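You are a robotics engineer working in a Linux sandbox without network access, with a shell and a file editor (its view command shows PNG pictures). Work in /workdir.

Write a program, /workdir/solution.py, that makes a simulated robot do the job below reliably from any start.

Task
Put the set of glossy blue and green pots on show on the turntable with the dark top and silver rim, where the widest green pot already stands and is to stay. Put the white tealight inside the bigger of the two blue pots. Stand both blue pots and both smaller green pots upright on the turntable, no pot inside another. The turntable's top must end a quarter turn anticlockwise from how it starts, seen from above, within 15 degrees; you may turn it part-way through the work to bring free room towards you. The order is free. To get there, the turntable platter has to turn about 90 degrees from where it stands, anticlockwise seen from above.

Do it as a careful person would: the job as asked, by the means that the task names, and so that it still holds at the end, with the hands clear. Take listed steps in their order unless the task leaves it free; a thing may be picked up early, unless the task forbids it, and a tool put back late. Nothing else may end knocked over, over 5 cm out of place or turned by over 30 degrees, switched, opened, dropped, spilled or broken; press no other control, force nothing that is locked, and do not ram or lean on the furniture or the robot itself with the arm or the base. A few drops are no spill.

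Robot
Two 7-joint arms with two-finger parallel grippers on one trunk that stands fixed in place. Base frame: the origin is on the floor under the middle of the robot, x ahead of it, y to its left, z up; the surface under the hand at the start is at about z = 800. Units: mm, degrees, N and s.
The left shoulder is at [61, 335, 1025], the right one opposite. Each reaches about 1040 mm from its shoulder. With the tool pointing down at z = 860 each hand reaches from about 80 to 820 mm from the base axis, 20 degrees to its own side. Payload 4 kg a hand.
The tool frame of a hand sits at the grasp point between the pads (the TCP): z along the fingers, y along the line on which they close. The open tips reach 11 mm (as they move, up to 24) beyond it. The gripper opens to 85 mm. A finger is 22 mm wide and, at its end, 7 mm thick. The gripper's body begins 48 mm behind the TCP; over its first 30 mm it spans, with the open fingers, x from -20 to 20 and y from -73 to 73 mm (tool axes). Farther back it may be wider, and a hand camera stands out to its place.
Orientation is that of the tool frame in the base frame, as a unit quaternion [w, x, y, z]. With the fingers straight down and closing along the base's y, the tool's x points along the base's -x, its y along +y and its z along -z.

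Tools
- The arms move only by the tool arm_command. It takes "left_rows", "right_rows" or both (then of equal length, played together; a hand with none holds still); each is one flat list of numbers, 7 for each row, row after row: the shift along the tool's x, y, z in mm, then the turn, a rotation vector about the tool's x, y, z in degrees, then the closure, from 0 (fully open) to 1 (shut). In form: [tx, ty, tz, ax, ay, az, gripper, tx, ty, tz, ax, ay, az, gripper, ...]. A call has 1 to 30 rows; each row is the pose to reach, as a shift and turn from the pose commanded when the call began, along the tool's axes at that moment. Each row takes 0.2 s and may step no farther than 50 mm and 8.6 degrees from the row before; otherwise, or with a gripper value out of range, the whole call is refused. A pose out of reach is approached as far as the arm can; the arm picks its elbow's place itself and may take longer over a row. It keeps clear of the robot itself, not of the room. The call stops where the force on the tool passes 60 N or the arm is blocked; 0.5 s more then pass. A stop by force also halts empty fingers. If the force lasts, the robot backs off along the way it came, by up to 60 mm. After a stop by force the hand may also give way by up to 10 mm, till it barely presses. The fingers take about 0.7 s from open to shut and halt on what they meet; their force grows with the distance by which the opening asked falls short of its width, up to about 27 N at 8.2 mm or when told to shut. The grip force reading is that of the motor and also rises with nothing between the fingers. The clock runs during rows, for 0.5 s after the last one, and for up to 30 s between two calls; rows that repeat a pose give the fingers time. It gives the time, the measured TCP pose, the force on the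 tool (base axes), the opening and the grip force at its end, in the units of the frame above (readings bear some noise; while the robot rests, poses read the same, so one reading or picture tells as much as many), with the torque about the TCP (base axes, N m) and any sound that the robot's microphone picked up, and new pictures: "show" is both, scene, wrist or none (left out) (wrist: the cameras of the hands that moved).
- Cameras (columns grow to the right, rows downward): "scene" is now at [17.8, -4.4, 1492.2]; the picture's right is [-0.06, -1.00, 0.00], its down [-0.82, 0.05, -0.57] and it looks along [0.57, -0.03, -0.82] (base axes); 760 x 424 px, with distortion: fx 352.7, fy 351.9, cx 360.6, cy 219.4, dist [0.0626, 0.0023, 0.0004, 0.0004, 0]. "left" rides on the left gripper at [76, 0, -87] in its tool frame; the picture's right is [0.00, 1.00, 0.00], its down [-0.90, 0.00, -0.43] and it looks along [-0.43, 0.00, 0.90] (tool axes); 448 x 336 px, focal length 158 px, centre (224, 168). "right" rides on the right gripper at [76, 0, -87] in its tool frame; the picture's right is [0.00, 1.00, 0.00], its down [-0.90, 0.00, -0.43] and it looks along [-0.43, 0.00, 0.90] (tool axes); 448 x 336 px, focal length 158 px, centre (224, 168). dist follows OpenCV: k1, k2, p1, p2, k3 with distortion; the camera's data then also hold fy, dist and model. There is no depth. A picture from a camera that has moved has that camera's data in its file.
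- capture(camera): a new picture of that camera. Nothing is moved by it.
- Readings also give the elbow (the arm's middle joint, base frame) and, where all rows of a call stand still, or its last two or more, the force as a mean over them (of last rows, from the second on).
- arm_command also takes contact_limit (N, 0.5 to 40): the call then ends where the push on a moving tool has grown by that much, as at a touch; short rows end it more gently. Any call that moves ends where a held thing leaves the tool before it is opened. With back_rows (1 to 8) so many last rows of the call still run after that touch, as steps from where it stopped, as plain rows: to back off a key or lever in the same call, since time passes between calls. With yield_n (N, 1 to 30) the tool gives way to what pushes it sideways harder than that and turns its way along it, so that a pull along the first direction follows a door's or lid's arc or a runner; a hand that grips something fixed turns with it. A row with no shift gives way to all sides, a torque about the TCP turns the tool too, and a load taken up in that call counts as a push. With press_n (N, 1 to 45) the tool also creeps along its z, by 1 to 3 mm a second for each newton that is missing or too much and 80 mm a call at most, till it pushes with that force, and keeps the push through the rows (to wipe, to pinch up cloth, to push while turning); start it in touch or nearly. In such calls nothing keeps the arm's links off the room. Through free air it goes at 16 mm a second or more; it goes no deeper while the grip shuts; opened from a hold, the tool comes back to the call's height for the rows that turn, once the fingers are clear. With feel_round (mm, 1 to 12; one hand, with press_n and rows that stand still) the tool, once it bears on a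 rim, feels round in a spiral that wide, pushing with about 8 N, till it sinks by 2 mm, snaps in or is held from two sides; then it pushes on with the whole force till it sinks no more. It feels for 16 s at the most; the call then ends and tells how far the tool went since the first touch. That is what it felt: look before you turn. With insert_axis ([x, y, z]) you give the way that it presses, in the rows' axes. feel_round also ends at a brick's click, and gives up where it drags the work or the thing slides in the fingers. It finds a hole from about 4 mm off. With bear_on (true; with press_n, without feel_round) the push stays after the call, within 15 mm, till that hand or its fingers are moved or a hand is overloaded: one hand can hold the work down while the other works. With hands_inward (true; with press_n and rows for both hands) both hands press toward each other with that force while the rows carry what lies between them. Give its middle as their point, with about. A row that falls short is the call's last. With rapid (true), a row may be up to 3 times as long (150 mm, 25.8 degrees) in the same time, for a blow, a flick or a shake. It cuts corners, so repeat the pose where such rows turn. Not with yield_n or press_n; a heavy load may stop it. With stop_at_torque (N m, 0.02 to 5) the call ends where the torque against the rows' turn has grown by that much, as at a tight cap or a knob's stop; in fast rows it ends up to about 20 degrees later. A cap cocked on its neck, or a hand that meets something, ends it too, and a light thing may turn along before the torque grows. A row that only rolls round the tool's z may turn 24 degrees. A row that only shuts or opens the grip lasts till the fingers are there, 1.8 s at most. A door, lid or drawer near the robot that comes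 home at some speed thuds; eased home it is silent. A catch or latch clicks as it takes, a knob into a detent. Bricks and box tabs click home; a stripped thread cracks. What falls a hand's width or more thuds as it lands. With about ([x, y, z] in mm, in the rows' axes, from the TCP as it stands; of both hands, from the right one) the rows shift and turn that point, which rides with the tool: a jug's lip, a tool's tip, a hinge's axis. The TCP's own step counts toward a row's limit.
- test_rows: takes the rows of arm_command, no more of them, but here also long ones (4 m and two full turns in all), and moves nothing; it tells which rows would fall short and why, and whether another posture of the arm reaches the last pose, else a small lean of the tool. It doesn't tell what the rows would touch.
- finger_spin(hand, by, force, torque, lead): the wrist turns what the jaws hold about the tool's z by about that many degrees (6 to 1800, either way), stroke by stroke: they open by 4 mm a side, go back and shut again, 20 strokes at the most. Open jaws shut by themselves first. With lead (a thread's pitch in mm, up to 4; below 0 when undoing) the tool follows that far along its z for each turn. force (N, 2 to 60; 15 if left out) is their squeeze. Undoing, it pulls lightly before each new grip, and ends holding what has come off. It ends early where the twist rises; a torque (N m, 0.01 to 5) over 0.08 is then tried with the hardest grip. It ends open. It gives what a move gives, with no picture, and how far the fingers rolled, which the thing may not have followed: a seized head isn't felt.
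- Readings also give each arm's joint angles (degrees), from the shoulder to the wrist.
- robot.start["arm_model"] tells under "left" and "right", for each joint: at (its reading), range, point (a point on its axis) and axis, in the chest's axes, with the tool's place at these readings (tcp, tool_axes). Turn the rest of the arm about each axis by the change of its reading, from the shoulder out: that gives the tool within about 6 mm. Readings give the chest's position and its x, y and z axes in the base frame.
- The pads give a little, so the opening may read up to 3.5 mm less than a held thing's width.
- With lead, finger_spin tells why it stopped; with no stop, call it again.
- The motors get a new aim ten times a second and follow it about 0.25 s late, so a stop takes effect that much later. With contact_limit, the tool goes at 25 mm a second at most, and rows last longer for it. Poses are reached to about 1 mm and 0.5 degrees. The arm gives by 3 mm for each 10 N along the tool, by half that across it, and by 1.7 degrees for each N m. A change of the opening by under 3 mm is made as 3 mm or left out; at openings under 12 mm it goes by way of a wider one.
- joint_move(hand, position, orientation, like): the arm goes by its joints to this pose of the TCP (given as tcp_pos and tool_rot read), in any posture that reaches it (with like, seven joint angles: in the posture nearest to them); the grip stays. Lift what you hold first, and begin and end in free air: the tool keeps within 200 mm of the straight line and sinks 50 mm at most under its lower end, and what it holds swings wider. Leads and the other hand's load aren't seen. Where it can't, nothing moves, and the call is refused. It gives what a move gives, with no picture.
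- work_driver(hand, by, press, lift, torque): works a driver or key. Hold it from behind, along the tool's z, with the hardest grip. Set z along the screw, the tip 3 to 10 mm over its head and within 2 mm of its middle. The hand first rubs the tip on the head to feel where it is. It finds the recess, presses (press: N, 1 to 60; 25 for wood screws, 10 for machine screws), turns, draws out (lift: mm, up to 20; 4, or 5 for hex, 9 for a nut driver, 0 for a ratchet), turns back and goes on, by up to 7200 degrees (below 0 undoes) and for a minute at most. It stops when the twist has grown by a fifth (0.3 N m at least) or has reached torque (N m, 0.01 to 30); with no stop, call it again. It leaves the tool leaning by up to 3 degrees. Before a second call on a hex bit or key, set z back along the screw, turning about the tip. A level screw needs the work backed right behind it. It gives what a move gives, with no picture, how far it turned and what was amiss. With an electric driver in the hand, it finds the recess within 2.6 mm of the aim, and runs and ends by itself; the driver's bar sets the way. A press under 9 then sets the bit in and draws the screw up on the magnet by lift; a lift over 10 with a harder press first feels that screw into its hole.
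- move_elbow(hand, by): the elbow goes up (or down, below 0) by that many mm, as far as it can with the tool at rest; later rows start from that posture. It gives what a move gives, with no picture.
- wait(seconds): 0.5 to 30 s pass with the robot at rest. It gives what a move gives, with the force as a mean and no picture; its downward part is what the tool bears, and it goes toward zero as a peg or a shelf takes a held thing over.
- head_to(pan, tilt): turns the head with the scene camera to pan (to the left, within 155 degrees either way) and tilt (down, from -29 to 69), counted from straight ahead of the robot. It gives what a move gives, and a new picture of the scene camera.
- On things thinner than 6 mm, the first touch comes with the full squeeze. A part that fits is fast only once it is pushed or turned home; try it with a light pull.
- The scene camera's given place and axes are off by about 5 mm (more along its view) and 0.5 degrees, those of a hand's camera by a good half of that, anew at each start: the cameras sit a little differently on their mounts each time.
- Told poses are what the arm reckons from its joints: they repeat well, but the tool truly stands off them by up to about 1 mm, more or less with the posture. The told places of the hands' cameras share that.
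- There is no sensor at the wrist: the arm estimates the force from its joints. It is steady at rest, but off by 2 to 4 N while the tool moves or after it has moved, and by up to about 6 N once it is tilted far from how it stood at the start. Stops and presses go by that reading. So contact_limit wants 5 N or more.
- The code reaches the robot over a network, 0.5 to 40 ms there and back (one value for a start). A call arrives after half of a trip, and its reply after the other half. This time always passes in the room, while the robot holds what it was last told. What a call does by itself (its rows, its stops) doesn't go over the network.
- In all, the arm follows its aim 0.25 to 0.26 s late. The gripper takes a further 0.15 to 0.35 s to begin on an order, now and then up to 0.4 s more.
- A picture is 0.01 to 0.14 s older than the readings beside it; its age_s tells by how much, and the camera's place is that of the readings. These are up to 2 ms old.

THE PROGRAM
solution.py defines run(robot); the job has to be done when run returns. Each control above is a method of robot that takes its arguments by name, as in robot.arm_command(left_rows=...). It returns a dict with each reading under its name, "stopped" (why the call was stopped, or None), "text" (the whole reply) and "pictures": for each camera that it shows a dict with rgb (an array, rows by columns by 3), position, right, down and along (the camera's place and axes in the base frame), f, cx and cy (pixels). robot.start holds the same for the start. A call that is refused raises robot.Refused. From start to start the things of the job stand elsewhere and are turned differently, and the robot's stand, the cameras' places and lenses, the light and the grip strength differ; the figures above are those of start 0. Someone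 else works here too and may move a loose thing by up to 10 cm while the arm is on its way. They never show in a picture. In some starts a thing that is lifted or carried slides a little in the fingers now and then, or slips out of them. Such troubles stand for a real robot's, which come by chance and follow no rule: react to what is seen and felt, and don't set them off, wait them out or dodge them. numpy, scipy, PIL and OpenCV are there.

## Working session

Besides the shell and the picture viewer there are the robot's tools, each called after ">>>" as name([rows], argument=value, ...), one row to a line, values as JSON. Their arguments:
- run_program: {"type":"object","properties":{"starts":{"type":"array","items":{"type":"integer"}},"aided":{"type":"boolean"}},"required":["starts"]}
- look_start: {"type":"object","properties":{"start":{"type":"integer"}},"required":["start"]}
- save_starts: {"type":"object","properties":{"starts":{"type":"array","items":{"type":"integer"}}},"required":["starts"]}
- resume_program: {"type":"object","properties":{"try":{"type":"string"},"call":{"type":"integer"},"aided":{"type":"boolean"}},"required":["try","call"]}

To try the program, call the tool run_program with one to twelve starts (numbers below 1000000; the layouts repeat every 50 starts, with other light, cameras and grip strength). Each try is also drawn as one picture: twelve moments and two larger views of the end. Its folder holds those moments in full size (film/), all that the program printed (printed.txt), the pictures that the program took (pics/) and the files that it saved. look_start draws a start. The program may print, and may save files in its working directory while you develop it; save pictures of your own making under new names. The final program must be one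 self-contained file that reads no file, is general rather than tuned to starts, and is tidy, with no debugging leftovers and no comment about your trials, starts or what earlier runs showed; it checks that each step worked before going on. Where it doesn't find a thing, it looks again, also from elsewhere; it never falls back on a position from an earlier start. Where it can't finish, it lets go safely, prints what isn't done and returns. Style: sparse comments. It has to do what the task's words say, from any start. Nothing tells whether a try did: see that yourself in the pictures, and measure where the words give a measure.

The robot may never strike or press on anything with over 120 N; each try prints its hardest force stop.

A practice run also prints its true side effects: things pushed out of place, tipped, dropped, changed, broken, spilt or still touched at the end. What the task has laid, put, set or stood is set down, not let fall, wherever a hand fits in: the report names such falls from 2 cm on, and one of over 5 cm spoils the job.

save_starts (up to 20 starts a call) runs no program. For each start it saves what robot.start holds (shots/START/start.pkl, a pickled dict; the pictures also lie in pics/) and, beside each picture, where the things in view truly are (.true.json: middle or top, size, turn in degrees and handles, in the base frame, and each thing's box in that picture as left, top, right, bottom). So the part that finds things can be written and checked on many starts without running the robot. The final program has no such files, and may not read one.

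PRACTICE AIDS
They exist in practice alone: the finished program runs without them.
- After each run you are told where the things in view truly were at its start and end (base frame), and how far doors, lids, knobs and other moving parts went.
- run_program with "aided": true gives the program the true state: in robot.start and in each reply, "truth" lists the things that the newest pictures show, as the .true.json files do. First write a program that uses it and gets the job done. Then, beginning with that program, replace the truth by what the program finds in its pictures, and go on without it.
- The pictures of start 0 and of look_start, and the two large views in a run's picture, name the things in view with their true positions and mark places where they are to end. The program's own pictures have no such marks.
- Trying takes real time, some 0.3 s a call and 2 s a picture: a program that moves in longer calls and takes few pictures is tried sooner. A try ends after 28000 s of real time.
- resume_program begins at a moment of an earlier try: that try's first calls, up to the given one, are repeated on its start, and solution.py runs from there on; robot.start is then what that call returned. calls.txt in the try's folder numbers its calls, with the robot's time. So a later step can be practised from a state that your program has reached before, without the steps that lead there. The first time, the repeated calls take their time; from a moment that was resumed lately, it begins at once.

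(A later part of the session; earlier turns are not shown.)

```bash
cd /workdir; cat src/b_vision.py
```

```text
# ------------------------------------------------------------------ vision

# Edges of the open hand's left half in its own camera (tool frame), table on their left.
HAND_EDGES = np.array([
    [(10.9, -48.3, 8.9), (10.5, -44.0, 8.8)],
    [(8.2, -41.8, 9.6), (-9.0, -42.6, 10.5)],
    [(-10.9, -42.8, 8.0), (-10.9, -43.0, -22.9)],
    [(10.8, -15.0, -47.9), (10.9, -9.5, -47.9)],
    [(11.7, -72.6, -55.2), (12.5, -73.5, -41.8)],
])
CAMERA_PLACE = np.array([76.1, 0.0, -86.0])
CAMERA_AXES = np.array([(0.0, 1.0, 0.0), (-0.9028, 0.0, -0.4301), (-0.4301, 0.0, 0.9028)]).T


class View:
    """A picture with its camera. Colours are scaled so that the table is about (1, 1, 1)."""

    def __init__(self, picture, position, camera_axes):
        rgb = picture["rgb"].astype(np.float32)
        value = rgb.max(2)
        pale = (value - rgb.min(2) < 0.25 * value) & (value >= np.percentile(value, 75))
        self.rgb = rgb / np.maximum(np.median(rgb[pale], 0) if pale.any() else 190, 110).astype(np.float32)
        self.grey = self.rgb.mean(2)
        self.position, self.axes = np.array(position, float), camera_axes
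        self.focal = np.array([picture["f"], picture.get("fy", picture["f"])])
        self.centre = np.array([picture["cx"], picture["cy"]]) - 0.5
        self.dist = np.array(picture.get("dist", np.zeros(5)), float)
        self.clear = np.ones(value.shape, np.float32)
        r, g, b = np.moveaxis(self.rgb, 2, 0)
        self.tint = {
            "green": np.clip(np.minimum(g - b, 6 * (g - r) + 0.8 * (g - b)) / (g + 0.12) / 0.55, 0, 1),
            "blue": np.clip(np.minimum(b - np.maximum(r, g), b + r - 2 * g) / (b + 0.12) / 0.27, 0, 1),
        }

    def project(self, points):
        local = (points - self.position) @ self.axes
        xy = local[..., :2] / np.maximum(local[..., 2:], 1e-3)
        r2 = np.minimum((xy ** 2).sum(-1, keepdims=True), 9)
        return self.centre + self.focal * xy * (1 + r2 * (self.dist[0] + r2 * self.dist[1]))

    def rays(self, pixels):
        seen = (np.asarray(pixels, float) - self.centre) / self.focal
        xy = seen
        for _ in range(6):
            r2 = (xy ** 2).sum(-1, keepdims=True)
            xy = seen / (1 + r2 * (self.dist[0] + r2 * self.dist[1]))
        return unit(at_height(xy, 1.0) @ self.axes.T)

    def ground(self, pixels, z):
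        rays = self.rays(pixels)
        return self.position + rays * (z - self.position[2]) / np.minimum(rays[..., 2:], -1e-3)

    def pixel_size(self, point):
        return (point - self.position) @ self.axes[:, 2] / self.focal[0]

    def hide_balls(self, centres, radii):
        rows, cols = self.clear.shape
        rays = self.rays(np.stack(np.meshgrid(np.arange(1.5, cols, 4), np.arange(1.5, rows, 4)), -1))
        offsets = centres - self.position
        reach = np.sqrt(np.maximum((offsets ** 2).sum(1) - np.square(radii), 1))
        free = (rays @ offsets.T < reach).all(2).astype(np.float32)
        self.clear *= cv2.resize(free, (cols, rows), interpolation=cv2.INTER_NEAREST)

    def hide_hull(self, points):
        hull = cv2.convexHull(np.clip(self.project(points), -5000, 5000).round().astype(np.int32))
        cv2.fillConvexPoly(self.clear, hull, 0)
        cv2.polylines(self.clear, [hull], True, 0, 2)


def sample(image, pixels):
    return ndimage.map_coordinates(image, np.moveaxis(pixels[..., ::-1], -1, 0), order=1)


def find_edges(view, image, pixels, normals, span):
    """Where image falls most steeply along each normal: offset in pixels, fall, whether in sight."""
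    steps = np.arange(-span - 1.25, span + 1.3, 0.25)
    track = pixels[:, None] + steps[:, None] * normals[:, None]
    profile = ndimage.uniform_filter1d(sample(image, track), 3, axis=1)
    falls = (profile[:, :-10] - profile[:, 10:]) * (sample(view.clear, track)[:, 10:] > 0.99)
    offsets = steps[5:-5]
    best = np.argmax(falls * np.exp(-0.4 * (offsets / span) ** 2), 1)
    fall = falls[np.arange(len(best)), best]
    near = np.abs(offsets - offsets[best, None]) < 2.1
    weight = np.maximum(falls - 0.6 * fall[:, None], 0) * near + 1e-9
    return (weight * offsets).sum(1) / weight.sum(1), fall, sample(view.clear, pixels + 1.5 * normals) > 0.99


def mount_from(error):
    return CAMERA_PLACE + error[:3], Rotation.from_rotvec(error[3:], degrees=True).as_matrix() @ CAMERA_AXES


def calibrate(lens, brightest):
    """How a hand camera sits on its mount, from the open hand's outline against a bright ground."""
    ends = np.concatenate([HAND_EDGES, HAND_EDGES[:, ::-1] * (1, -1, 1)])
    points = np.linspace(ends[:, 0], ends[:, 1], 6, axis=1).reshape(-1, 3)
    normals = np.repeat(unit(np.diff(lens.project(ends), axis=1))[:, 0, ::-1] * (1, -1), 6, 0)
    spread = np.array([2.0, 2.0, 3.2, 0.3, 0.3, 0.3])

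    shifts = np.stack(np.mgrid[-7:7.1:0.7, -7:7.1:0.7, -11:11.1:1.0], -1).reshape(-1, 3)
    pixels = lens.project(points - shifts[:, None])
    rise = sample(brightest, pixels + 1.5 * normals) - sample(brightest, pixels - 1.5 * normals)
    score = np.clip(rise, 0, 0.4).sum(1) - 0.1 * ((shifts / spread[:3]) ** 2).sum(1)
    error = np.r_[shifts[np.argmax(score)], 0, 0, 0]

    def outline(e):
        lens.position, lens.axes = mount_from(e)
        return lens.project(points)

    for span in (3.0, 2.5, 2.0, 2.0):
        pixels = outline(error)
        offset, fall, _ = find_edges(lens, -brightest, pixels, normals, span)
        rows = np.array([((outline(error + 0.1 * p) - pixels) * normals).sum(1) / 0.1 for p in np.eye(6)])
        weights = np.clip(fall / 0.25 - 0.3, 0, 1) / (1 + (offset / (0.4 * span)) ** 2) ** 2
        error += np.linalg.solve((rows * weights) @ rows.T + np.diag(0.6 / spread ** 2),
                                 rows @ (weights * offset) - 0.6 * error / spread ** 2)
    return mount_from(error)


Fit = namedtuple("Fit", "place yaw quality")
COMPASS = towards(np.arange(0, 360, 7.5))


def fit_pot(views, name, place, yaw=0.0, free_yaw=False, slack=14.0):
    """Fits a pot's outline, and the big pot's rim, to the views, starting near place."""
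    surface = pot_surface(name)
    body, rim = surface.reshape(-1, 3), surface[-1] - 1.6 * unit(surface[-1] * (1, 1, 0))
    with_rim = name == BIG and yaw is not None
    if name == BIG and yaw is None:
        body = at_height(COMPASS * np.linalg.norm(surface[..., :2], axis=2).mean(1)[:, None, None],
                         surface[..., 2].mean(1)[:, None]).reshape(-1, 3)
    state = np.array([place[0], place[1], yaw or 0.0, 0.0])
    probes = np.diag([1.0, 1.0, 2.0, 0.0])[:3]
    stiffness = np.diag([0.02, 0.02, 0.02 if free_yaw else 1e6, 6.0])

    def pixels(view, points, s):
        return view.project(turned(points, s[2]) + (s[0], s[1], place[2]))

    for reach in (slack, 0.6 * slack, 5.0, 3.5, 3.0, 3.0):
        rows, misses, weights, hits = [], [], [], []
        for view in views:
            size = view.pixel_size(at_height(state, place[2] + KINDS[name].waist))
            if size < 0.1:
                continue
            outer = body[np.argmax(pixels(view, body, state) @ COMPASS.T, 0)]
            parts = [(outer, COMPASS, view.tint[KINDS[name].colour], 0.3, 1.0)]
            if with_rim:
                loop = pixels(view, rim, state)
                normals = unit(np.roll(loop, 1, 0) - np.roll(loop, -1, 0))[:, ::-1] * (1, -1)
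                normals *= np.sign(((loop - loop.mean(0)) * normals).sum())
                parts.append((rim, normals, -np.minimum(view.rgb[..., 0], 0.3), 0.05, 0.0))
            for points, normals, image, least, swell in parts:
                now = pixels(view, points, state)
                offset, fall, seen = find_edges(view, image, now + swell * state[3] * normals, normals,
                                                max(reach / size, 2.5))
                slopes = [((pixels(view, points, state + p) - now) * normals).sum(1) / p.sum() for p in probes]
                rows.append(np.column_stack(slopes + [np.full(len(now), swell)]))
                misses.append(offset)
                weights.append((seen & (fall > least)) / (1 + (offset * size / (0.4 * reach)) ** 2))
                closeness = np.exp(-0.5 * (offset / (0.7 + 1.2 / size)) ** 2)
                hits.append(((fall > least) * closeness)[seen])
        if not rows or sum(map(len, hits)) < 12:
            return Fit(np.array(place, float), yaw, 0.0)
        rows, misses, weights = np.concatenate(rows), np.concatenate(misses), np.concatenate(weights)
        pull = rows.T @ (weights * misses) - stiffness[:, 3] * state[3]
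        state += np.linalg.solve(rows.T @ (rows * weights[:, None]) + stiffness, pull)
    quality = np.concatenate(hits).mean() * np.exp(-0.5 * (max(abs(state[3]) * size - 2.5, 0) / 1.5) ** 2)
    return Fit(at_height(state, place[2]), None if yaw is None else wrap(state[2]), quality)


def fit_big_pot(views, place):
    """Place and yaw of the big blue pot, its yaw not known beforehand."""
    rough = fit_pot(views, BIG, place, None).place
    return max((fit_pot(views, BIG, rough, yaw, True, 7.0) for yaw in range(0, 360, 24)), key=lambda f: f.quality)


def pot_blobs(view, colour, z):
    """Place and radius of each round patch of that colour, taken to lie at height z."""
    patch = cv2.morphologyEx((view.tint[colour] > 0.6).astype(np.uint8), cv2.MORPH_CLOSE, np.ones((3, 3)))
    blobs = []
    for contour in cv2.findContours(patch, cv2.RETR_EXTERNAL, cv2.CHAIN_APPROX_NONE)[0]:
        hull = cv2.convexHull(contour)[:, 0].astype(float)
        if len(hull) < 6 or cv2.contourArea(contour) < 25:
            continue
        rays = view.rays(hull + 0.5 * unit(hull - hull.mean(0) + 1e-6))
        middle = unit(rays.mean(0))
        side = unit(np.cross(middle, view.axes[:, 0]))
        across = np.array([side, np.cross(middle, side)])
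        flat = (1000 * rays @ across.T / (rays @ middle)[:, None]).astype(np.float32)
        (u, v), outer = cv2.minEnclosingCircle(flat)
        radius = np.sqrt(cv2.contourArea(flat) / np.pi)
        ray = unit(middle + np.array([u, v]) @ across / 1000)
        if ray[2] > -0.25 or radius < 0.78 * outer:
            continue
        distance = (z - view.position[2]) / ray[2]
        if (sample(view.clear, hull + 2 * unit(hull - hull.mean(0) + 1e-6)) > 0.99).mean() > 0.85:
            blobs.append((view.position + distance * ray, radius * distance / 1000))
    return blobs


def find_pots(views, names, on_bench):
    """Places of the named pots on the table, told apart by colour and size."""
    places = {}
    for colour in ("blue", "green"):
        wanted = [name for name in names if KINDS[name].colour == colour]
        groups = []
        for view in views:
            for place, radius in pot_blobs(view, colour, TABLE + 23):
                if 17 < radius < 46 and on_bench(place):
                    group = next((g for g in groups if np.linalg.norm(g[0][:2] - place[:2]) < 30), None)
                    if group is None:
                        groups.append(group := [])
                    group.append(np.r_[place[:2], radius])
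        options = [[(0.0, None)] for _ in wanted]
        for name, option in zip(wanted, options):
            for k, group in enumerate(groups):
                misfit = abs(np.median(group, 0)[2] / apparent_radius(name) - 1)
                if misfit < 0.16:
                    option.append((1 + 0.1 * min(len(group), 3) - 4 * misfit, k))
        choices = [c for c in itertools.product(*options)
                   if len({k for _, k in c} - {None}) == sum(k is not None for _, k in c)]
        for name, (_, k) in zip(wanted, max(choices, key=lambda c: sum(s for s, _ in c))):
            if k is not None:
                places[name] = at_height(np.median(groups[k], 0), TABLE)
    return places


def apparent_radius(name):
    kind = KINDS[name]
    return 0.72 * kind.radius + 0.2 * kind.height


def tealight_map(view, low, high, step, floor=TABLE):
    """For a grid of places: how much the view looks like the round top of a tealight there."""
    kind = KINDS[TEALIGHT]
    pad = int(34 / step)
    xs, ys = (np.arange(-pad, int((b - a) / step) + pad + 1) * step + a for a, b in zip(low, high))
    pixels = view.project(at_height(np.stack(np.meshgrid(xs, ys, indexing="ij"), -1), floor + kind.height))
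    pixels = np.clip(pixels, -9, 2000).astype(np.float32)

    def flatten(image):
        return cv2.remap(image, pixels[..., 0], pixels[..., 1], cv2.INTER_LINEAR)

    offsets = np.stack(np.mgrid[-pad:pad + 1, -pad:pad + 1], -1) * step
    distance, angle = np.linalg.norm(offsets, axis=2), np.radians(bearing(offsets))

    def mean(image, kernel, norm=None):
        return cv2.filter2D(image, -1, (kernel / (kernel if norm is None else norm).sum()).astype(np.float32))

    grey, clear = flatten(view.grey), flatten(view.clear)
    spread = view.rgb.max(2) - view.rgb.min(2)
    pale = flatten(((spread < 0.2 * view.grey) & (view.grey > 0.3)).astype(np.float32))
    smooth = cv2.GaussianBlur(grey, (0, 0), 0.8)
    gx, gy = (g / step / np.maximum(smooth, 0.3) for g in np.gradient(smooth))
    scale = gx ** 2 + gy ** 2 + 0.006 ** 2
    ring = np.exp(-0.5 * ((distance - kind.radius) / max(1.3, 0.75 * step)) ** 2)
    roundness = (mean(clear * (gx ** 2 - gy ** 2) / scale, ring * np.cos(2 * angle), ring)
                 + mean(clear * 2 * gx * gy / scale, ring * np.sin(2 * angle), ring))
    top, around = 1.0 * (distance < kind.radius - 4), 1.0 * (np.abs(distance - kind.radius - 7) < 4)
    brightness = mean(grey, top) / np.maximum(mean(grey * clear, around) / (mean(clear, around) + 1e-3), 0.05)
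    score = (roundness * np.clip(5 * mean(pale, top) - 4, 0, 1) * np.clip(2.5 * mean(pale, around) - 0.5, 0, 1)
             * np.clip((brightness - 0.8) / 0.15, 0, 1))
    return score[pad:-pad, pad:-pad], (mean(clear, ring) > 0.8)[pad:-pad, pad:-pad]


def find_tealights(views, low, high):
    """Likely places of the tealight, best first, with their scores."""
    maps = [tealight_map(view, low, high, 2.0) for view in views]
    total = sum(ndimage.maximum_filter(score * seen, 9) for score, seen in maps)
    total = ndimage.uniform_filter(total / (0.7 + sum(seen for _, seen in maps)), 7)
    found = []
    for _ in range(4):
        i, j = np.unravel_index(np.argmax(total), total.shape)
        found.append((at_height(np.array(low) + 2.0 * np.array([i, j]), TABLE), total[i, j]))
        total[max(i - 18, 0):i + 19, max(j - 18, 0):j + 19] = 0
    return found


def fit_tealight(view, place, slack):
    score, seen = tealight_map(view, place[:2] - slack, place[:2] + slack, 1.0, place[2])
    score = score * seen
    best = np.unravel_index(np.argmax(score), score.shape)
    return Fit(place + (best[0] - slack, best[1] - slack, 0), None, score[best])


def holds_tealight(view, place):
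    """Whether a pale disc lies on the dark floor of the big pot; None if the floor is out of sight."""
    grid = np.stack(np.meshgrid(*[np.arange(-16, 17, 2.0)] * 2), -1).reshape(-1, 2)
    points = at_height(place[:2] + grid[np.linalg.norm(grid, axis=1) < 16], place[2] + 21)
    pixels = view.project(points)
    through = np.linalg.norm(view.ground(pixels, place[2] + 51)[:, :2] - place[:2], axis=1) < 23
    pixels = pixels[through & (sample(view.clear, pixels) > 0.99)]
    if len(pixels) < 40:
        return None
    red, blue = sample(view.rgb[..., 0], pixels), sample(view.rgb[..., 2], pixels)
    return ((red > 0.1) & (red > 0.6 * blue)).mean() > 0.5


def find_deck(view):
    """Middle of the turntable: a dark disc whose near edge stands out against the table."""
    grid = np.stack(np.meshgrid(np.arange(500, 1200, 5.0), np.arange(-450, 451, 5.0)), -1).reshape(-1, 1, 2)
    arc = towards(np.arange(95, 266, 10.0))
    dark = np.minimum(view.rgb[..., 2], 0.7)
    inside, outside = (sample(dark, view.project(at_height(grid + r * arc, z))) for r, z in
                       ((DECK_RADIUS - 7, DECK), (DECK_RADIUS + 7, DECK - DECK_THICKNESS)))
    score = (outside - inside).mean(1)
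    return grid[np.argmax(score), 0]


def fit_deck(view, middle):
    """Fits the platter's two edges: its top is darker or bluer than its rim, and that than the table."""
    ring = towards(np.arange(0, 360, 4.0))
    near = ring[ring @ unit(view.position[:2] - middle) > 0.3]
    out = np.concatenate([ring, near])
    heights = np.repeat([DECK, DECK - DECK_THICKNESS], [len(ring), len(near)])
    radii = DECK_RADIUS + np.reshape((-6, -2.5, 2.5, 6), (4, 1, 1, 1))
    shade = np.log(view.grey + 0.15) + 4 * (view.rgb[..., 0] - view.rgb[..., 2]) / (view.grey + 0.4)
    usable = view.clear * (np.maximum(*view.tint.values()) < 0.5)
    for slack, step in ((36, 2.0), (2.5, 0.5)):
        grid = middle + np.stack(np.meshgrid(*[np.arange(-slack, slack + 0.1, step)] * 2), -1).reshape(-1, 1, 2)
        pixels = view.project(at_height(grid + radii * out, heights))
        deep, inside, outside, beyond = sample(shade, pixels)
        rise = np.maximum(np.minimum(outside, beyond) - np.maximum(inside, deep), 0)
        score = (rise / (rise + 0.3) * (sample(usable, pixels[1:3]) > 0.99).all(0)).sum(1) / len(ring)
        middle = grid[np.argmax(score), 0]
    return middle, score.max()


def find_on_deck(views, name, middle, near=None, within=125.0):
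    """Searches the turntable's top for a pot."""
    kind = KINDS[name]
    centre = middle if near is None else near[:2]
    grid = centre + np.stack(np.meshgrid(*[np.arange(-within, within + 1, 5.0)] * 2), -1).reshape(-1, 2)
    grid = grid[np.linalg.norm(grid - middle, axis=1) < DECK_RADIUS - 0.4 * kind.radius]
    body, score = pot_surface(name).reshape(-1, 3), np.zeros(len(grid))
    if not len(grid):
        return Fit(at_height(centre, DECK), None, 0.0)
    for view in views:
        outer = body[np.argmax(view.project(body + at_height(centre, DECK)) @ COMPASS.T, 0)]
        pixels = view.project(outer + at_height(grid, DECK)[:, None])
        gap = COMPASS * (1 + 3.5 / max(view.pixel_size(at_height(centre, DECK)), 0.3))
        tint = view.tint[kind.colour]
        score += (np.maximum(sample(tint, pixels - gap) - sample(tint, pixels + gap), 0)
                  * sample(view.clear, pixels)).mean(1)
    return fit_pot(views, name, at_height(grid[np.argmax(score)], DECK), None, slack=8.0)


def is_upright(view, name, place):
    """Whether the pot's dark mouth is where it would be on top; None if that is out of sight."""
    kind = KINDS[name]
    mouth = view.project(at_height(place[:2] + np.concatenate([r * kind.mouth * COMPASS for r in (0.25, 0.5)]),
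                                   place[2] + kind.height - 4))
    body = view.project(pot_surface(name).reshape(-1, 3) + place)
    body = body.mean(0) + 0.9 * (body - body.mean(0))
    mouth, body = (p[sample(view.clear, p) > 0.99] for p in (mouth, body))
    if len(mouth) < 50:
        return None
    glaze = view.rgb[..., 1 if kind.colour == "green" else 2] - view.rgb.min(2)
    return np.percentile(sample(glaze, mouth), 70) / np.percentile(sample(glaze, body), 75)


# --------------------------------------------------------------- obstacles

CELL = 12.0
CELLS = np.array([100.0, -840.0, TABLE + CELL]) + CELL * np.moveaxis(np.indices((84, 141, 28)), 0, -1)
Ring = namedtuple("Ring", "middle inner outer bottom top")


def ring_distance(ring):
    across = np.linalg.norm(CELLS[..., :1, :2] - ring.middle[:2], axis=-1)
    gaps = (np.maximum(across - ring.outer, ring.inner - across if ring.inner else -np.inf),
            np.maximum(CELLS[0, 0, :, 2] - ring.top, ring.bottom - CELLS[0, 0, :, 2]))
    return np.hypot(*(np.maximum(g, 0) for g in gaps)) + np.minimum(np.maximum(*gaps), 0)


def clutter_distance(views, front, back, known):
    """Distance to the other things on the table: what no view shows to be empty above bare table."""
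    empty, filled = np.zeros(CELLS.shape[:3], bool), np.zeros(CELLS.shape[:3], int)
    for view in views:
        spread = view.rgb.max(2) - view.rgb.min(2)
        bare = cv2.erode(((spread < 0.17 * view.grey) & (view.grey > 0.42)).astype(np.float32), np.ones((2, 2)))
        pixels = view.project(CELLS)
        drop = (view.position[2] - TABLE) / np.maximum(view.position[2] - CELLS[..., 2], 1)
        foot = view.position[0] + (CELLS[..., 0] - view.position[0]) * drop
        seen, is_bare = sample(view.clear, pixels) > 0.99, sample(bare, pixels) > 0.5
        empty |= seen & is_bare
        filled += seen & ~is_bare & (foot > front) & (foot < back)
    solid = (filled >= 2) & ~empty
    for ring in known:
        solid &= ring_distance(ring._replace(top=ring.top + 40)) > 25
    labels, _ = ndimage.label(solid, np.ones((3, 3, 3)))
    solid = np.isin(labels, labels[..., :2][solid[..., :2]])
    return np.minimum(ndimage.distance_transform_edt(~solid) * CELL, 200)


def distance_at(field, points):
    index = np.moveaxis((points - CELLS[0, 0, 0]) / CELL, -1, 0)
    above = np.maximum(points[..., 2] - CELLS[0, 0, -1, 2], 0)
    return ndimage.map_coordinates(field, index, order=1, mode="nearest") + above
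```

```bash
cd /workdir; cat src/c_motion.py
```

```text
# ------------------------------------------------------------------ motion

OPEN = 85.2
SAFE_HEIGHT = DECK + 160.0
TOUCH = 6.0
Plan = namedtuple("Plan", "score hand joints route")


def interpolate(waypoints, stride, swing=6.5):
    """The poses between waypoints, the first one left out; also for many routes at once."""
    stops, legs = np.moveaxis(waypoints, -2, 0), []
    for a, b in zip(stops, stops[1:]):
        steps = max(np.linalg.norm((b - a)[..., :3], axis=-1).max() / stride,
                    np.abs(b - a)[..., 3:].sum(-1).max() / swing)
        legs.append(np.linspace(a, b, int(steps) + 2, axis=-2)[..., 1:, :])
    return np.concatenate(legs, -2)


class Body:
    """The robot with its newest readings."""

    def __init__(self, robot):
        self.robot, self.readings = robot, dict(robot.start)
        self.hands = [Hand(self, side) for side in ("left", "right")]

    def call(self, control, **arguments):
        try:
            reply = getattr(self.robot, control)(**arguments)
        except self.robot.Refused as refusal:
            raise Declined(f"{control} was refused: {refusal}") from refusal
        self.readings.update(reply)
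        return reply

    def other(self, hand):
        return self.hands[hand is self.hands[0]]

    def overview(self, picture=None):
        picture = picture or self.call("capture", camera="scene")["pictures"]["scene"]
        view = View(picture, picture["position"], np.array([picture[k] for k in ("right", "down", "along")]).T)
        for hand in self.hands:
            view.hide_balls(hand.spine, 62.0)
            hand.hide_from(view, hand_parts(hand.opening))
        return view


class Hand:
    """One arm with its gripper and camera."""

    def __init__(self, body, side):
        self.body, self.side = body, side
        self.chain = Chain(body.readings, side)
        self.pose, self.closure = None, 0.0
        self.brightest, self.mount = 0.0, (CAMERA_PLACE, CAMERA_AXES)
        self.rest = self.spine

    def reading(self, name):
        return np.array(self.body.readings[f"{self.side}_{name}"], float)

    @property
    def position(self):
        return self.reading("tcp_pos")

    @property
    def tool(self):
        return Rotation.from_quat(np.roll(self.reading("tool_rot"), -1)).as_matrix()

    @property
    def opening(self):
        return float(self.reading("gripper_width"))

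    @property
    def joints(self):
        return np.radians(self.reading("joint angles"))

    @property
    def spine(self):
        return self.chain.spine(self.joints)[0]

    def outward(self, place):
        return bearing(place[..., :2] - self.chain.shoulder[:2])

    def overhead(self, poses):
        """Poses at a safe height above these, drawn in towards the shoulder where they are far."""
        high = raised(poses, np.maximum(poses[..., 2], SAFE_HEIGHT))
        offset = self.chain.wrist(high) - self.chain.shoulder
        allowed = np.sqrt(np.maximum(660 ** 2 - offset[..., 2:] ** 2, 0))
        excess = np.maximum(np.linalg.norm(offset[..., :2], axis=-1, keepdims=True) - allowed, 0)
        return shifted(high, -excess * unit(offset[..., :2]))

    def hide_from(self, view, parts):
        for low, high, outline in parts:
            view.hide_hull(self.position + np.array([(x, y, z) for x in (low, high) for y, z in outline]) @ self.tool.T)

    def look(self, picture=None):
        picture = picture or self.body.call("capture", camera=self.side)["pictures"][self.side]
        view = View(picture, CAMERA_PLACE, CAMERA_AXES)
        if self.opening > OPEN - 0.7:
            self.brightest = np.maximum(self.brightest, np.minimum(view.grey, 1))
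            self.mount = calibrate(view, self.brightest)
        view.position, view.axes = self.position + self.tool @ self.mount[0], self.tool @ self.mount[1]
        self.hide_from(view, hand_parts(self.opening)[:5])
        view.hide_balls(self.body.other(self).spine, 70.0)
        return view

    def rows(self, poses):
        shifts = (poses[:, :3] - self.position) @ self.tool
        turns = Rotation.from_matrix(self.tool.T @ axes(poses)).as_rotvec(degrees=True)
        return {f"{self.side}_rows": np.c_[shifts, turns, np.full(len(poses), self.closure)].ravel().tolist()}

    def misses(self, poses):
        """How far the hand is from each pose, a degree counting as 2 mm."""
        turn = Rotation.from_matrix(self.tool.T @ axes(poses)).magnitude()
        return np.linalg.norm(poses[..., :3] - self.position, axis=-1) + 2 * np.degrees(turn)

    def can_follow(self, waypoints):
        path = interpolate(np.array([self.pose, *waypoints]), 2000, 45)
        reply = self.body.call("test_rows", **self.rows(path))
        return not any("fall short" in key and value for key, value in reply.items())

    def swing(self, target, joints):
        quaternion = np.roll(Rotation.from_matrix(axes(target)).as_quat(), 1)
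        self.pose = None
        reply = self.body.call("joint_move", hand=self.side, position=target[:3].tolist(),
                               orientation=quaternion.tolist(), like=np.degrees(joints).tolist())
        if reply["stopped"] or self.misses(target) > 15:
            raise Setback(f"the {self.side} arm did not get to its place")
        self.pose = target

    def follow(self, waypoints, stride, **options):
        """Moves through the waypoints; tells why it stopped early, if it did."""
        path = interpolate(np.array([self.pose, *waypoints]), stride)
        for part in np.array_split(path, (len(path) + 29) // 30):
            stopped = self.body.call("arm_command", **self.rows(part), **options)["stopped"]
            self.pose = part[-1]
            if stopped or self.misses(part[-1]) > 10:
                self.pose = np.r_[self.position, part[np.argmin(self.misses(part)), 3:]]
                return stopped or "the arm fell short"
        return None

    def move(self, *waypoints, stride=40.0, **options):
        stopped = self.follow(waypoints, stride, **options)
        if stopped:
            raise Setback(stopped)

    def feel_down(self, z):
        """Lowers the hand gently until it meets something or is at z; tells whether it met something."""
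        return self.follow([raised(self.pose, z)], 1.8, contact_limit=TOUCH) is not None

    def grip(self, opening):
        self.closure = float(np.clip(1 - opening / OPEN, 0, 1))
        self.body.call("arm_command", **{f"{self.side}_rows": [0.0] * 6 + [self.closure]})

    def holds(self, name):
        return self.closure == 1 and -9 < self.opening - 2 * KINDS[name].radius < 7

    def plans(self, routes, field, load=None):
        """Postures for the best of the routes. load is (waypoint of the grasp, radius of the thing)."""
        chain = self.chain
        span = np.linalg.norm(chain.wrist(routes) - chain.shoulder, axis=-1)
        routes = routes[((span > 255) & (span < 722)).all(1)][:2500]
        if not len(routes):
            return []
        rough = self.room(routes[:, 1:], field, None, 5) if routes.shape[1] > 1 else np.zeros(len(routes))
        routes = np.repeat(routes[np.argsort(-np.minimum(rough, 25), kind="stable")[:500]], 4, 0)
        swivel = RANDOM.uniform(-70, 70, len(routes))
        first, miss = chain.posture(routes[:, 0], swivel, np.resize([1, 1, 1, -1], len(routes)))
        usable = (miss < 2) & (chain.margin(first) > 5)
        routes, first = routes[usable], first[usable]
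        if not len(routes):
            return []
        ease = self.ease(routes, first, field)
        effort = (0.02 * np.abs(np.diff(routes[..., 3], axis=1)).sum(1)
                  + 0.004 * np.linalg.norm(np.diff(routes[..., :3], axis=1), axis=2).sum(1)
                  + 0.3 * np.abs(first - self.joints).sum(1))
        best = [k for k in np.argsort(effort - ease)[:120] if ease[k] > -np.inf]
        if not best:
            return []
        room = self.room(routes[best], field, load, 1)
        return [Plan(min(gap, 25) + ease[k] - effort[k], self, first[k], routes[k])
                for k, gap in zip(best, room) if gap > 3]

    def room(self, routes, field, load, thinning):
        """The least distance that the hand and its load keep from other things along each route."""
        grasp, radius = load or (routes.shape[1], None)
        stretches = [(routes[:, :grasp + 1], hand_points(OPEN))]
        if load:
            stretches.append((routes[:, grasp:], hand_points(min(2 * radius + 12, OPEN))))
        least = np.inf
        for stops, points in stretches:
            path = interpolate(stops, 35, 14) if thinning == 1 and stops.shape[1] > 1 else stops
            places = path[..., None, :3] + points[::thinning] @ np.swapaxes(axes(path), -1, -2)
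            least = np.minimum(least, distance_at(field, places).min((1, 2)))
        if load:
            least = np.minimum(least, distance_at(field, path[..., :3]).min(1) - radius + 15)
        return least

    def ease(self, routes, joints, field):
        """Plays the routes through: how well the arm keeps off its limits, the robot and the table."""
        chain, other = self.chain, self.body.other(self).rest[::2]
        path = interpolate(routes, 55, 12) if routes.shape[1] > 1 else routes
        margin = elbow = gap = np.full(len(routes), np.inf)
        for step in range(path.shape[1]):
            joints, miss = chain.follow(joints, path[:, step])
            margin = np.minimum(margin, np.where(miss < 130, chain.margin(joints), 0))
            if step % 3 == 0 or step == path.shape[1] - 1:
                spine = chain.spine(joints)
                arm, hand = spine[:, 12::2], spine[:, 26::2]
                elbow = np.minimum(elbow, spine[:, 17, 2])
                gap = np.min([gap, np.linalg.norm(arm[..., :2], axis=-1).min(1) - 140,
                              np.linalg.norm(arm[:, :, None] - other, axis=-1).min((1, 2)) - 130,
                              np.linalg.norm(hand[:, :, None] - spine[:, None, 4:13:2], axis=-1).min((1, 2)) - 125,
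                              distance_at(field, spine[:, 14:28]).min(1) - 55], 0)
        score = 0.6 * np.minimum(margin, 25) + 0.05 * np.minimum(elbow - 1250, 0) + 0.2 * np.minimum(gap, 60)
        return np.where((margin > 4) & (elbow > 1000) & (gap > 0), score, -np.inf)
```

```bash
cd /workdir; cat src/d_job.py
```

```text
# --------------------------------------------------------------------- job

# Where each pot is to stand: degrees round the platter from the wide pot.
BERTHS = {BIG: 251.0, "middle green pot": 186.0, "small blue pot": 126.0, "small green pot": 68.0}
BERTH_RADIUS = 86.0
TEALIGHT_GRASP = 31.0
TEALIGHT_RELEASE = 66.0
SAMPLES = 6000
ATTEMPTS = 6


class NoWay(Setback):
    """No arm can follow any of the routes."""


class Shifted(Setback):
    """A thing is not where the route was laid for."""


def anywhere(low, high):
    return RANDOM.uniform(low, high, SAMPLES)


def grasp_pose(name, place, heading, lean):
    """The pads take a thing by its widest part, their lowest corner just clear of what it stands on."""
    kind = KINDS[name]
    at = pose(at_height(place, place[..., 2] + kind.waist), heading, lean)
    inset = np.minimum((kind.waist - 3.5) / towards(at[..., 4]).sum(-1, keepdims=True), 11)
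    tool = axes(at)
    return shifted(at, (11 - inset) * tool[..., 0] - (tip_reach(2 * kind.radius) - inset) * tool[..., 2])


class Job:
    def __init__(self, robot):
        self.body = Body(robot)
        self.places = {}
        self.shown = {}
        self.decoys = []
        self.middle = self.rough_middle = self.load = None
        self.middles, self.trail = [], []
        self.clutter = np.full(CELLS.shape[:3], 200.0)
        self.turn, self.lit, self.checked = 0.0, False, False

    # ---- planning

    def rings(self, ignore=()):
        rings = [Ring(place, 0, KINDS[name].radius + 1, place[2], place[2] + KINDS[name].height)
                 for name, place in self.places.items() if name not in ignore]
        if self.middle is not None:
            rings.append(Ring(self.middle, 0, 96, TABLE, TABLE + 45))
            if "platter" not in ignore:
                rings += [Ring(self.middle, 0, DECK_RADIUS, DECK - 26, DECK - 22),
                          Ring(self.middle, DECK_RADIUS, DECK_RADIUS + 4, DECK - DECK_THICKNESS, DECK)]
        return rings

    def obstacles(self, ignore=()):
        return np.min([self.clutter] + [ring_distance(ring) for ring in self.rings(ignore)], 0)

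    def begin(self, routes_for, ignore=(), load=None, hands=None):
        """Brings a hand to the start of the best route that it can follow, the other hand parked."""
        field = self.obstacles(ignore)
        plans = [plan for hand in hands or self.body.hands for plan in hand.plans(routes_for(hand), field, load)]
        for plan in sorted(plans, key=lambda p: -p.score)[:30:3]:
            if not hands:
                self.park(self.body.other(plan.hand))
            try:
                plan.hand.swing(plan.route[0], plan.joints)
            except Declined:
                continue
            if len(plan.route) == 1 or plan.hand.can_follow(plan.route[1:]):
                return plan.hand, plan.route
        raise NoWay("no arm has a clear way")

    def visit(self, pose_for, hands=None):
        return self.begin(lambda hand: np.tile(pose_for(hand), (25, 1, 1)), hands=hands)[0]

    def park(self, hand):
        side = np.sign(hand.chain.shoulder[1])
        spot = pose((330, 620 * side, SAFE_HEIGHT + 80), 10 * side, 25)
        if hand.misses(spot) > 15:
            self.visit(lambda _: spot, [hand])
            hand.rest = hand.spine

    def vantage(self, hand):
        heading = hand.outward(self.middle)
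        return pose(at_height(self.middle - 235 * towards(heading), SAFE_HEIGHT), heading, 45)

    # ---- looking

    def survey(self, first_views=()):
        """Finds the turntable and every thing of the job, looking from more places while one is missing."""
        for hand in self.body.hands:
            self.park(hand)
        views = [self.body.overview(), *(hand.look() for hand in self.body.hands), *first_views]
        if self.middle is None:
            self.middle = find_deck(views[0])
        self.inspect(self.visit(self.vantage).look())
        front = self.middle[0] - 660
        for y, heading in ((-150, 20), (150, -20), (-480, -10), (480, 10), (0, 0)):
            if self.take_stock(views, front):
                break
            spot = pose((max(front + 230, 380), y, SAFE_HEIGHT), heading, 30)
            try:
                views.append(self.visit(lambda _: spot).look())
            except NoWay:
                continue
        else:
            self.take_stock(views, front)
        self.clutter = clutter_distance(views, front + 15, self.middle[0] + 150, self.rings())

    def take_stock(self, views, front):
        """Notes where the loose things stand on the table; tells whether all were found."""
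        def on_bench(place):
            return front - 20 < place[0] < self.middle[0] - 150 and abs(place[1]) < 800

        self.places = {name: self.places[name] for name in self.shown}
        self.places.update(find_pots(views, [name for name in POTS if name not in self.shown], on_bench))
        if not self.lit:
            for place, score in find_tealights(views, (front, -760), (self.middle[0] - 150, 700)):
                if score > 0.25 and all(np.linalg.norm(place - other) > 35
                                        for other in [*self.decoys, *self.places.values()]):
                    self.places[TEALIGHT] = place
                    break
        return len(self.places) == len(KINDS) - self.lit

    def inspect(self, view):
        """Measures the turntable's place, its turn and the pots on it; gives the pots that were seen."""
        middle, quality = fit_deck(view, self.middle)
        if quality < 0.12:
            raise Setback("the turntable is not to be seen")
        self.middles.append(middle)
        self.middle = np.mean(self.middles, 0)
        seen = {}
        for name in [WIDE, *(name for name in POTS if name in self.shown)]:
            fit = Fit(None, None, 0.0)
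            if name in self.shown:
                fit = find_on_deck([view], name, middle, middle + turned(self.shown[name], self.turn), 25)
            if fit.quality < 0.45:
                fit = find_on_deck([view], name, middle)
            if fit.quality >= 0.45 and all(np.linalg.norm(fit.place[:2] - middle - o) > 40 for o in seen.values()):
                seen[name] = fit.place[:2] - middle
        if WIDE not in self.shown and WIDE not in seen:
            raise Setback("the wide green pot is not to be seen")
        turns = [wrap(bearing(seen[name]) - bearing(self.shown[name]) - self.turn) for name in seen if name in self.shown]
        if turns:
            self.turn += np.median(turns)
        for name, offset in seen.items():
            if name not in self.shown or np.linalg.norm(turned(offset, -self.turn) - self.shown[name]) > 20:
                self.shown[name] = turned(offset, -self.turn)
        self.places.update({name: at_height(self.middle + turned(offset, self.turn), DECK)
                            for name, offset in self.shown.items()})
        return seen

    def locate(self, view, name):
        """The fit of a thing in a close view, searched for round its last place; None if it is not there."""
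        place = self.places[name]
        others = [p for other, p in self.places.items() if other != name]

        def fit(near):
            if name == TEALIGHT:
                return fit_tealight(view, near, 20)
            return fit_big_pot([view], near) if name == BIG else fit_pot([view], name, near, None)

        least = 0.45 if name == TEALIGHT else 0.55
        best = fit(place)
        if best.quality < least:
            if name == TEALIGHT:
                best = fit_tealight(view, place, 130)
            else:
                for blob, _ in pot_blobs(view, KINDS[name].colour, place[2] + KINDS[name].waist):
                    blob = at_height(blob, place[2])
                    if np.linalg.norm(blob - place) < 150 and all(np.linalg.norm(blob - p) > 35 for p in others):
                        best = max(best, fit(blob), key=lambda f: f.quality)
        return best if best.quality >= least else None

    def sight(self, view, name):
        """Corrects a thing's place from a close view; gives the fit and how far off it was."""
        fit = self.locate(view, name)
        if fit is None:
            raise Setback(f"the {name} is not where it was")
        off = np.linalg.norm(fit.place - self.places[name])
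        self.places[name] = fit.place
        return fit, off

    # ---- handling

    def pick(self, hand, name, route):
        planned = self.places[name]
        hand.move(route[1])
        view = hand.look()
        if name == TEALIGHT and self.locate(view, name) is None:
            self.decoys.append(planned)
        for attempt in range(6):
            _, off = self.sight(view, name)
            if np.linalg.norm(self.places[name] - planned) > 22:
                raise Shifted(f"the {name} has been moved")
            grasp = shifted(route[2], self.places[name] - planned)
            if attempt and off < 3.5:
                hand.move(grasp, stride=5, contact_limit=9)
                if self.sight(hand.look(), name)[1] < 6:
                    break
            else:
                hand.move(backed(grasp, 55))
            view = hand.look()
        else:
            raise Setback(f"the {name} could not be lined up")
        hand.grip(0)
        if not hand.holds(name):
            hand.grip(OPEN)
            raise Setback(f"the {name} is not in the grip")
        self.load, self.trail = name, []
        self.shown.pop(name, None)

    def convey(self, hand, *waypoints):
        for waypoint in waypoints:
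            self.trail.append(hand.pose)
            stopped = hand.follow([waypoint], 30)
            if stopped or not hand.holds(self.load):
                raise Setback(stopped or f"the {self.load} slipped out")

    def set_down(self, hand, z):
        """Lowers the load until it stands, the hand being at about z by then, and lets go."""
        for _ in range(4):
            before = hand.position[2]
            hand.feel_down(z - 8)
            if hand.position[2] < z + 3 or hand.position[2] > before - 4:
                break
        if not hand.holds(self.load):
            raise Setback(f"the {self.load} slipped out")
        hand.grip(hand.opening + 15)
        self.load = None
        hand.move(backed(hand.pose, 65), stride=20)
        hand.grip(OPEN)

    def carry(self, name, spots):
        """Moves a thing to one of the spots, on the table or the turntable."""
        start, to_deck = self.places[name], spots[0, 2] == DECK

        def routes_for(hand):
            spot = RANDOM.choice(spots, SAMPLES)
            lean = anywhere(28, 60) if to_deck or start[2] == DECK else anywhere(15, 45)
            grasp = grasp_pose(name, start, hand.outward(start) + anywhere(-170, 170), lean)
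            release = grasp_pose(name, spot, hand.outward(spot) + anywhere(-45, 45), lean)
            hover, back = backed(grasp, 90), backed(release, 65)
            lift = shifted(grasp, RANDOM.choice([80, 80, 200], (SAMPLES, 1)) * UP)
            over = via = shifted(release, (30 if to_deck else 80) * UP)
            if to_deck:
                way, offset = towards(release[:, 3]), spot[:, :2] - self.middle
                along = (way * offset).sum(1)
                via = shifted(over, -way * (along + np.sqrt(along ** 2 + 215 ** 2 - (offset ** 2).sum(1)))[:, None])
            leave = np.tile(self.vantage(hand), (SAMPLES, 1)) if to_deck else hand.overhead(back)
            return np.stack([hand.overhead(hover), hover, grasp, lift, via, over, release, back, leave], 1)

        hand, route = self.begin(routes_for, [name], (2, KINDS[name].radius))
        self.pick(hand, name, route)
        self.convey(hand, raised(hand.pose, route[3, 2]), *route[4:6])
        self.set_down(hand, route[6, 2])
        self.places[name] = route[6, :3] - grasp_pose(name, np.zeros(3), *route[6, 3:5])[:3]
        self.places[name][2] = spots[0, 2]
        view = hand.look()
        self.sight(view, name)
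        if to_deck:
            self.shown[name] = turned(self.places[name][:2] - self.middle, -self.turn)
        if name == BIG and self.lit and holds_tealight(view, self.places[name]) is False:
            self.lit = False
            raise Setback("the tealight is no longer in the pot")
        hand.move(route[8])
        return hand

    # ---- the steps

    def light(self):
        """Puts the tealight into the big pot, first making room for an upright hand if need be."""
        try:
            if BIG in self.shown:
                raise NoWay("the big blue pot is out of an upright hand's reach")
            self.insert_tealight()
        except NoWay:
            name = max((TEALIGHT, BIG), key=lambda n: np.linalg.norm(self.places[n] - (420, 0, TABLE)))
            front = self.middle[0] - 660
            spots = np.stack([anywhere(max(front + 80, 330), 480), anywhere(-200, 200), np.full(SAMPLES, TABLE)], 1)
            room = distance_at(self.obstacles([name]), spots + 24 * UP)
            self.carry(name, spots[room >= min(np.percentile(room, 80), KINDS[name].radius + 70)])

    def insert_tealight(self):
        tealight, pot = self.places[TEALIGHT], self.places[BIG]

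        def routes_for(hand):
            grasp = pose(tealight + TEALIGHT_GRASP * UP, hand.outward(tealight) + anywhere(-120, 120))
            inside = pose(pot + TEALIGHT_RELEASE * UP, hand.outward(pot) + anywhere(-40, 40))
            hover, over = raised(grasp, TABLE + 110), raised(inside, TABLE + 110)
            aside = shifted(over, -65 * towards(over[:, 3]))
            return np.stack([hand.overhead(hover), hover, grasp, hover, aside, over, inside, over], 1)

        hand, route = self.begin(routes_for, [TEALIGHT, BIG], (2, KINDS[TEALIGHT].radius))
        self.pick(hand, TEALIGHT, route)
        self.convey(hand, raised(hand.pose, route[3, 2]), route[4])
        aside = self.line_up(hand)
        if hand.feel_down(TABLE + TEALIGHT_RELEASE) and hand.position[2] > TABLE + TEALIGHT_RELEASE + 3:
            raise Setback("the fingers met the pot's rim")
        # The mouth leaves the fingers little room to open: if the tealight stays, try a little higher.
        for spread in (4.2, 6.0, 9.0):
            hand.grip(hand.opening + spread)
            hand.grip(24)
            if hand.opening < 31:
                break
            hand.grip(0)
            hand.move(shifted(hand.pose, 5 * UP))
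        else:
            raise Setback("the tealight does not leave the fingers")
        self.load = None
        hand.move(raised(hand.pose, aside[2]), stride=12)
        hand.grip(OPEN)
        hand.move(aside)
        view = hand.look()
        self.sight(view, BIG)
        if not holds_tealight(view, self.places[BIG]):
            raise Setback("the tealight is not in the pot")
        self.lit = True
        del self.places[TEALIGHT]
        hand.move(hand.overhead(hand.pose))

    def line_up(self, hand):
        """Brings the held tealight over the big pot, the fingers along the long way of its mouth."""
        views = []
        for attempt in range(7):
            view = hand.look()
            view.hide_balls(hand.position[None] + 22 * hand.tool[:, 2], 22.0)
            fit, off = self.sight(view, BIG)
            views = [*views[-2:], view] if off < 4 else [view]
            if len(views) > 1:
                fit = fit_pot(views, BIG, fit.place, fit.yaw, True, 6.0)
            outward = hand.outward(fit.place)
            heading = hand.pose[3] + wrap(2 * (fit.yaw + MOUTH_AXIS + 90 - hand.pose[3])) / 2
            if abs(heading - outward) > 125:
                heading -= 180 * np.sign(heading - outward)
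            over = pose(at_height(fit.place[:2] + turned(MOUTH_MIDDLE, fit.yaw), TABLE + 98), heading)
            if len(views) > 1 and np.linalg.norm(over[:3] - hand.position) < 3 and abs(heading - hand.pose[3]) < 8:
                self.convey(hand, over)
                return shifted(raised(over, TABLE + 110), -65 * towards(heading))
            if not hand.can_follow([over, raised(over, TABLE + TEALIGHT_RELEASE)]):
                raise NoWay("the hand cannot get over the big blue pot")
            self.convey(hand, raised(over, hand.pose[2]), over)
        raise Setback("the tealight could not be lined up with the pot")

    def show(self, name):
        """Stands a pot on the turntable, at its berth or else in any free place."""
        grid = np.stack(np.mgrid[-90:91:3, -90:91:3], -1).reshape(-1, 2)
        free = np.linalg.norm(grid, axis=1) <= BERTH_RADIUS + 2
        for other, offset in self.shown.items():
            if other != name:
                free &= np.linalg.norm(grid - offset, axis=1) > KINDS[name].radius + KINDS[other].radius + 14
        if not free.any():
            raise Setback("there is no room on the turntable")
        berth = BERTH_RADIUS * towards(bearing(self.shown[WIDE]) + BERTHS[name])
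        spots = grid[free][np.argsort(np.linalg.norm(grid[free] - berth, axis=1))]
        spots = at_height(self.middle + turned(spots, self.turn), DECK)
        try:
            hand = self.carry(name, spots[:1])
        except NoWay:
            hand = self.carry(name, spots)
        self.inspect(hand.look())

    def turn_platter(self):
        """Pinches the platter's rim with a level hand and leads it round in strokes."""
        angle = QUARTER - self.turn
        count = int(abs(angle) / 50) + 1
        stroke = angle / count

        def at_rim(where, roll, gap=0.0, z=DECK - 6):
            return pose(at_height(self.middle + (DECK_RADIUS + 3 + gap) * towards(where), z), where - 180, 90, roll)

        def routes_for(_):
            first, roll = anywhere(150, 210) - stroke / 2, RANDOM.choice([-90, 90], SAMPLES)
            arc = [at_rim(first + t * stroke, roll) for t in (0, 0.5, 1)]
            stops = [at_rim(first, roll, 60), *arc, at_rim(first + stroke, roll, 60)] * count
            routes = np.stack([at_rim(first, roll, 130, SAFE_HEIGHT + 40), at_rim(first, roll, 60, DECK + 40), *stops,
                               at_rim(first + stroke, roll, 130, SAFE_HEIGHT + 40)], 1)
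            free = np.ones(SAMPLES, bool)
            for k, (name, offset) in itertools.product(range(count), self.shown.items()):
                tip = (DECK_RADIUS - 20) * towards(first - self.turn - k * stroke)
                free &= np.linalg.norm(tip - offset, axis=1) > KINDS[name].radius + 18
            return routes[free]

        hand, route = self.begin(routes_for, ["platter", *self.shown])
        first, roll = route[2, 3] + 180, route[2, 5]
        hand.grip(48)
        hand.move(route[1])
        for _ in range(count):
            hand.move(at_rim(first, roll, 60), at_rim(first, roll, 35))
            hand.move(at_rim(first, roll), stride=5, contact_limit=9)
            hand.grip(0)
            if not 6 < hand.opening < 17:
                raise Setback("the platter's rim is not in the grip")
            stopped = hand.follow(at_rim(first + stroke * np.r_[0.01, 0.04:0.97:0.046, 0.99, 1], roll), 40)
            self.turn += hand.pose[3] + 180 - first
            hand.grip(48)
            if stopped:
                raise Setback(stopped)
            hand.move(at_rim(first + stroke, roll, 60), stride=20)
        hand.move(route[-1])
        hand.grip(OPEN)
        self.middles = []
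        self.inspect(self.visit(self.vantage).look())

    def check(self):
        """Looks at the turntable from both sides; a pot that neither view shows is searched for anew."""
        seen = set()
        for hand in self.body.hands:
            self.park(self.body.other(hand))
            seen.update(self.inspect(self.visit(self.vantage, [hand]).look()))
        lost = set(self.shown) - seen - {WIDE}
        for name in lost:
            del self.shown[name], self.places[name]
        if lost:
            raise Setback("not seen on the turntable: " + ", ".join(sorted(lost)))

    # ---- the whole

    def open_steps(self):
        """What is left to do, in order: (wording, things needed, action)."""
        def showing(names):
            return [(f"stand the {name} on the turntable", [name], lambda name=name: self.show(name))
                    for name in names if name not in self.shown or np.linalg.norm(self.shown[name]) > 99]

        steps = [] if self.lit else [("put the tealight into the big blue pot", [TEALIGHT, BIG], self.light)]
        steps += showing(list(BERTHS)[:2])
        if abs(self.turn - QUARTER) > 6:
            steps.append(("turn the platter a quarter turn", [], self.turn_platter))
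        return steps + showing(list(BERTHS)[2:])

    def withdraw(self):
        """Puts a load back where it came from, lets go and lifts the hands clear."""
        for hand in self.body.hands:
            if hand.pose is None or hand.position[2] > SAFE_HEIGHT - 10 and hand.closure == 0:
                continue
            if self.load and hand.holds(self.load):
                if hand.follow([*self.trail[:0:-1], shifted(self.trail[0], 25 * UP)], 30) is None:
                    self.set_down(hand, self.trail[0][2])
            if hand.closure == 1 and hand.opening > 3:
                hand.grip(hand.opening + (4.2 if self.load == TEALIGHT else 20))
            hand.follow([backed(hand.pose, 60)], 20)
            hand.grip(OPEN)
            hand.follow([hand.overhead(hand.pose)], 40)
        self.load = None

    def work(self):
        pictures = self.body.readings["pictures"]
        first_views = [self.body.overview(pictures["scene"]), *(h.look(pictures[h.side]) for h in self.body.hands)]
        tries, surveyed = Counter(), False
        while tries["look"] < 3 * ATTEMPTS:
            try:
                if not surveyed:
                    tries["look"] += 1
                    self.withdraw()
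                    views, first_views = first_views, ()
                    self.survey(views)
                    surveyed = True
                steps = [step for step in self.open_steps() if tries[step[0]] < ATTEMPTS]
                if not steps:
                    if self.checked:
                        break
                    self.check()
                    self.checked = True
                    continue
                wording, needed, action = steps[0]
                tries[wording] += 1
                self.checked = False
                for name in needed:
                    if name not in self.places:
                        raise Setback(f"the {name} was not found")
                action()
            except Shifted as change:
                print(f"Planning anew: {change}.")
                self.withdraw()
            except Setback as setback:
                print(f"Looking again: {setback}.")
                surveyed = False


def run(robot):
    job = Job(robot)
    try:
        job.work()
    finally:
        job.withdraw()
        for hand in job.body.hands:
            job.park(hand)
    left = [wording for wording, _, _ in job.open_steps()]
    print("Not done: " + "; ".join(left) + "." if left else f"Done; the platter has turned {job.turn:.0f} degrees.")
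```

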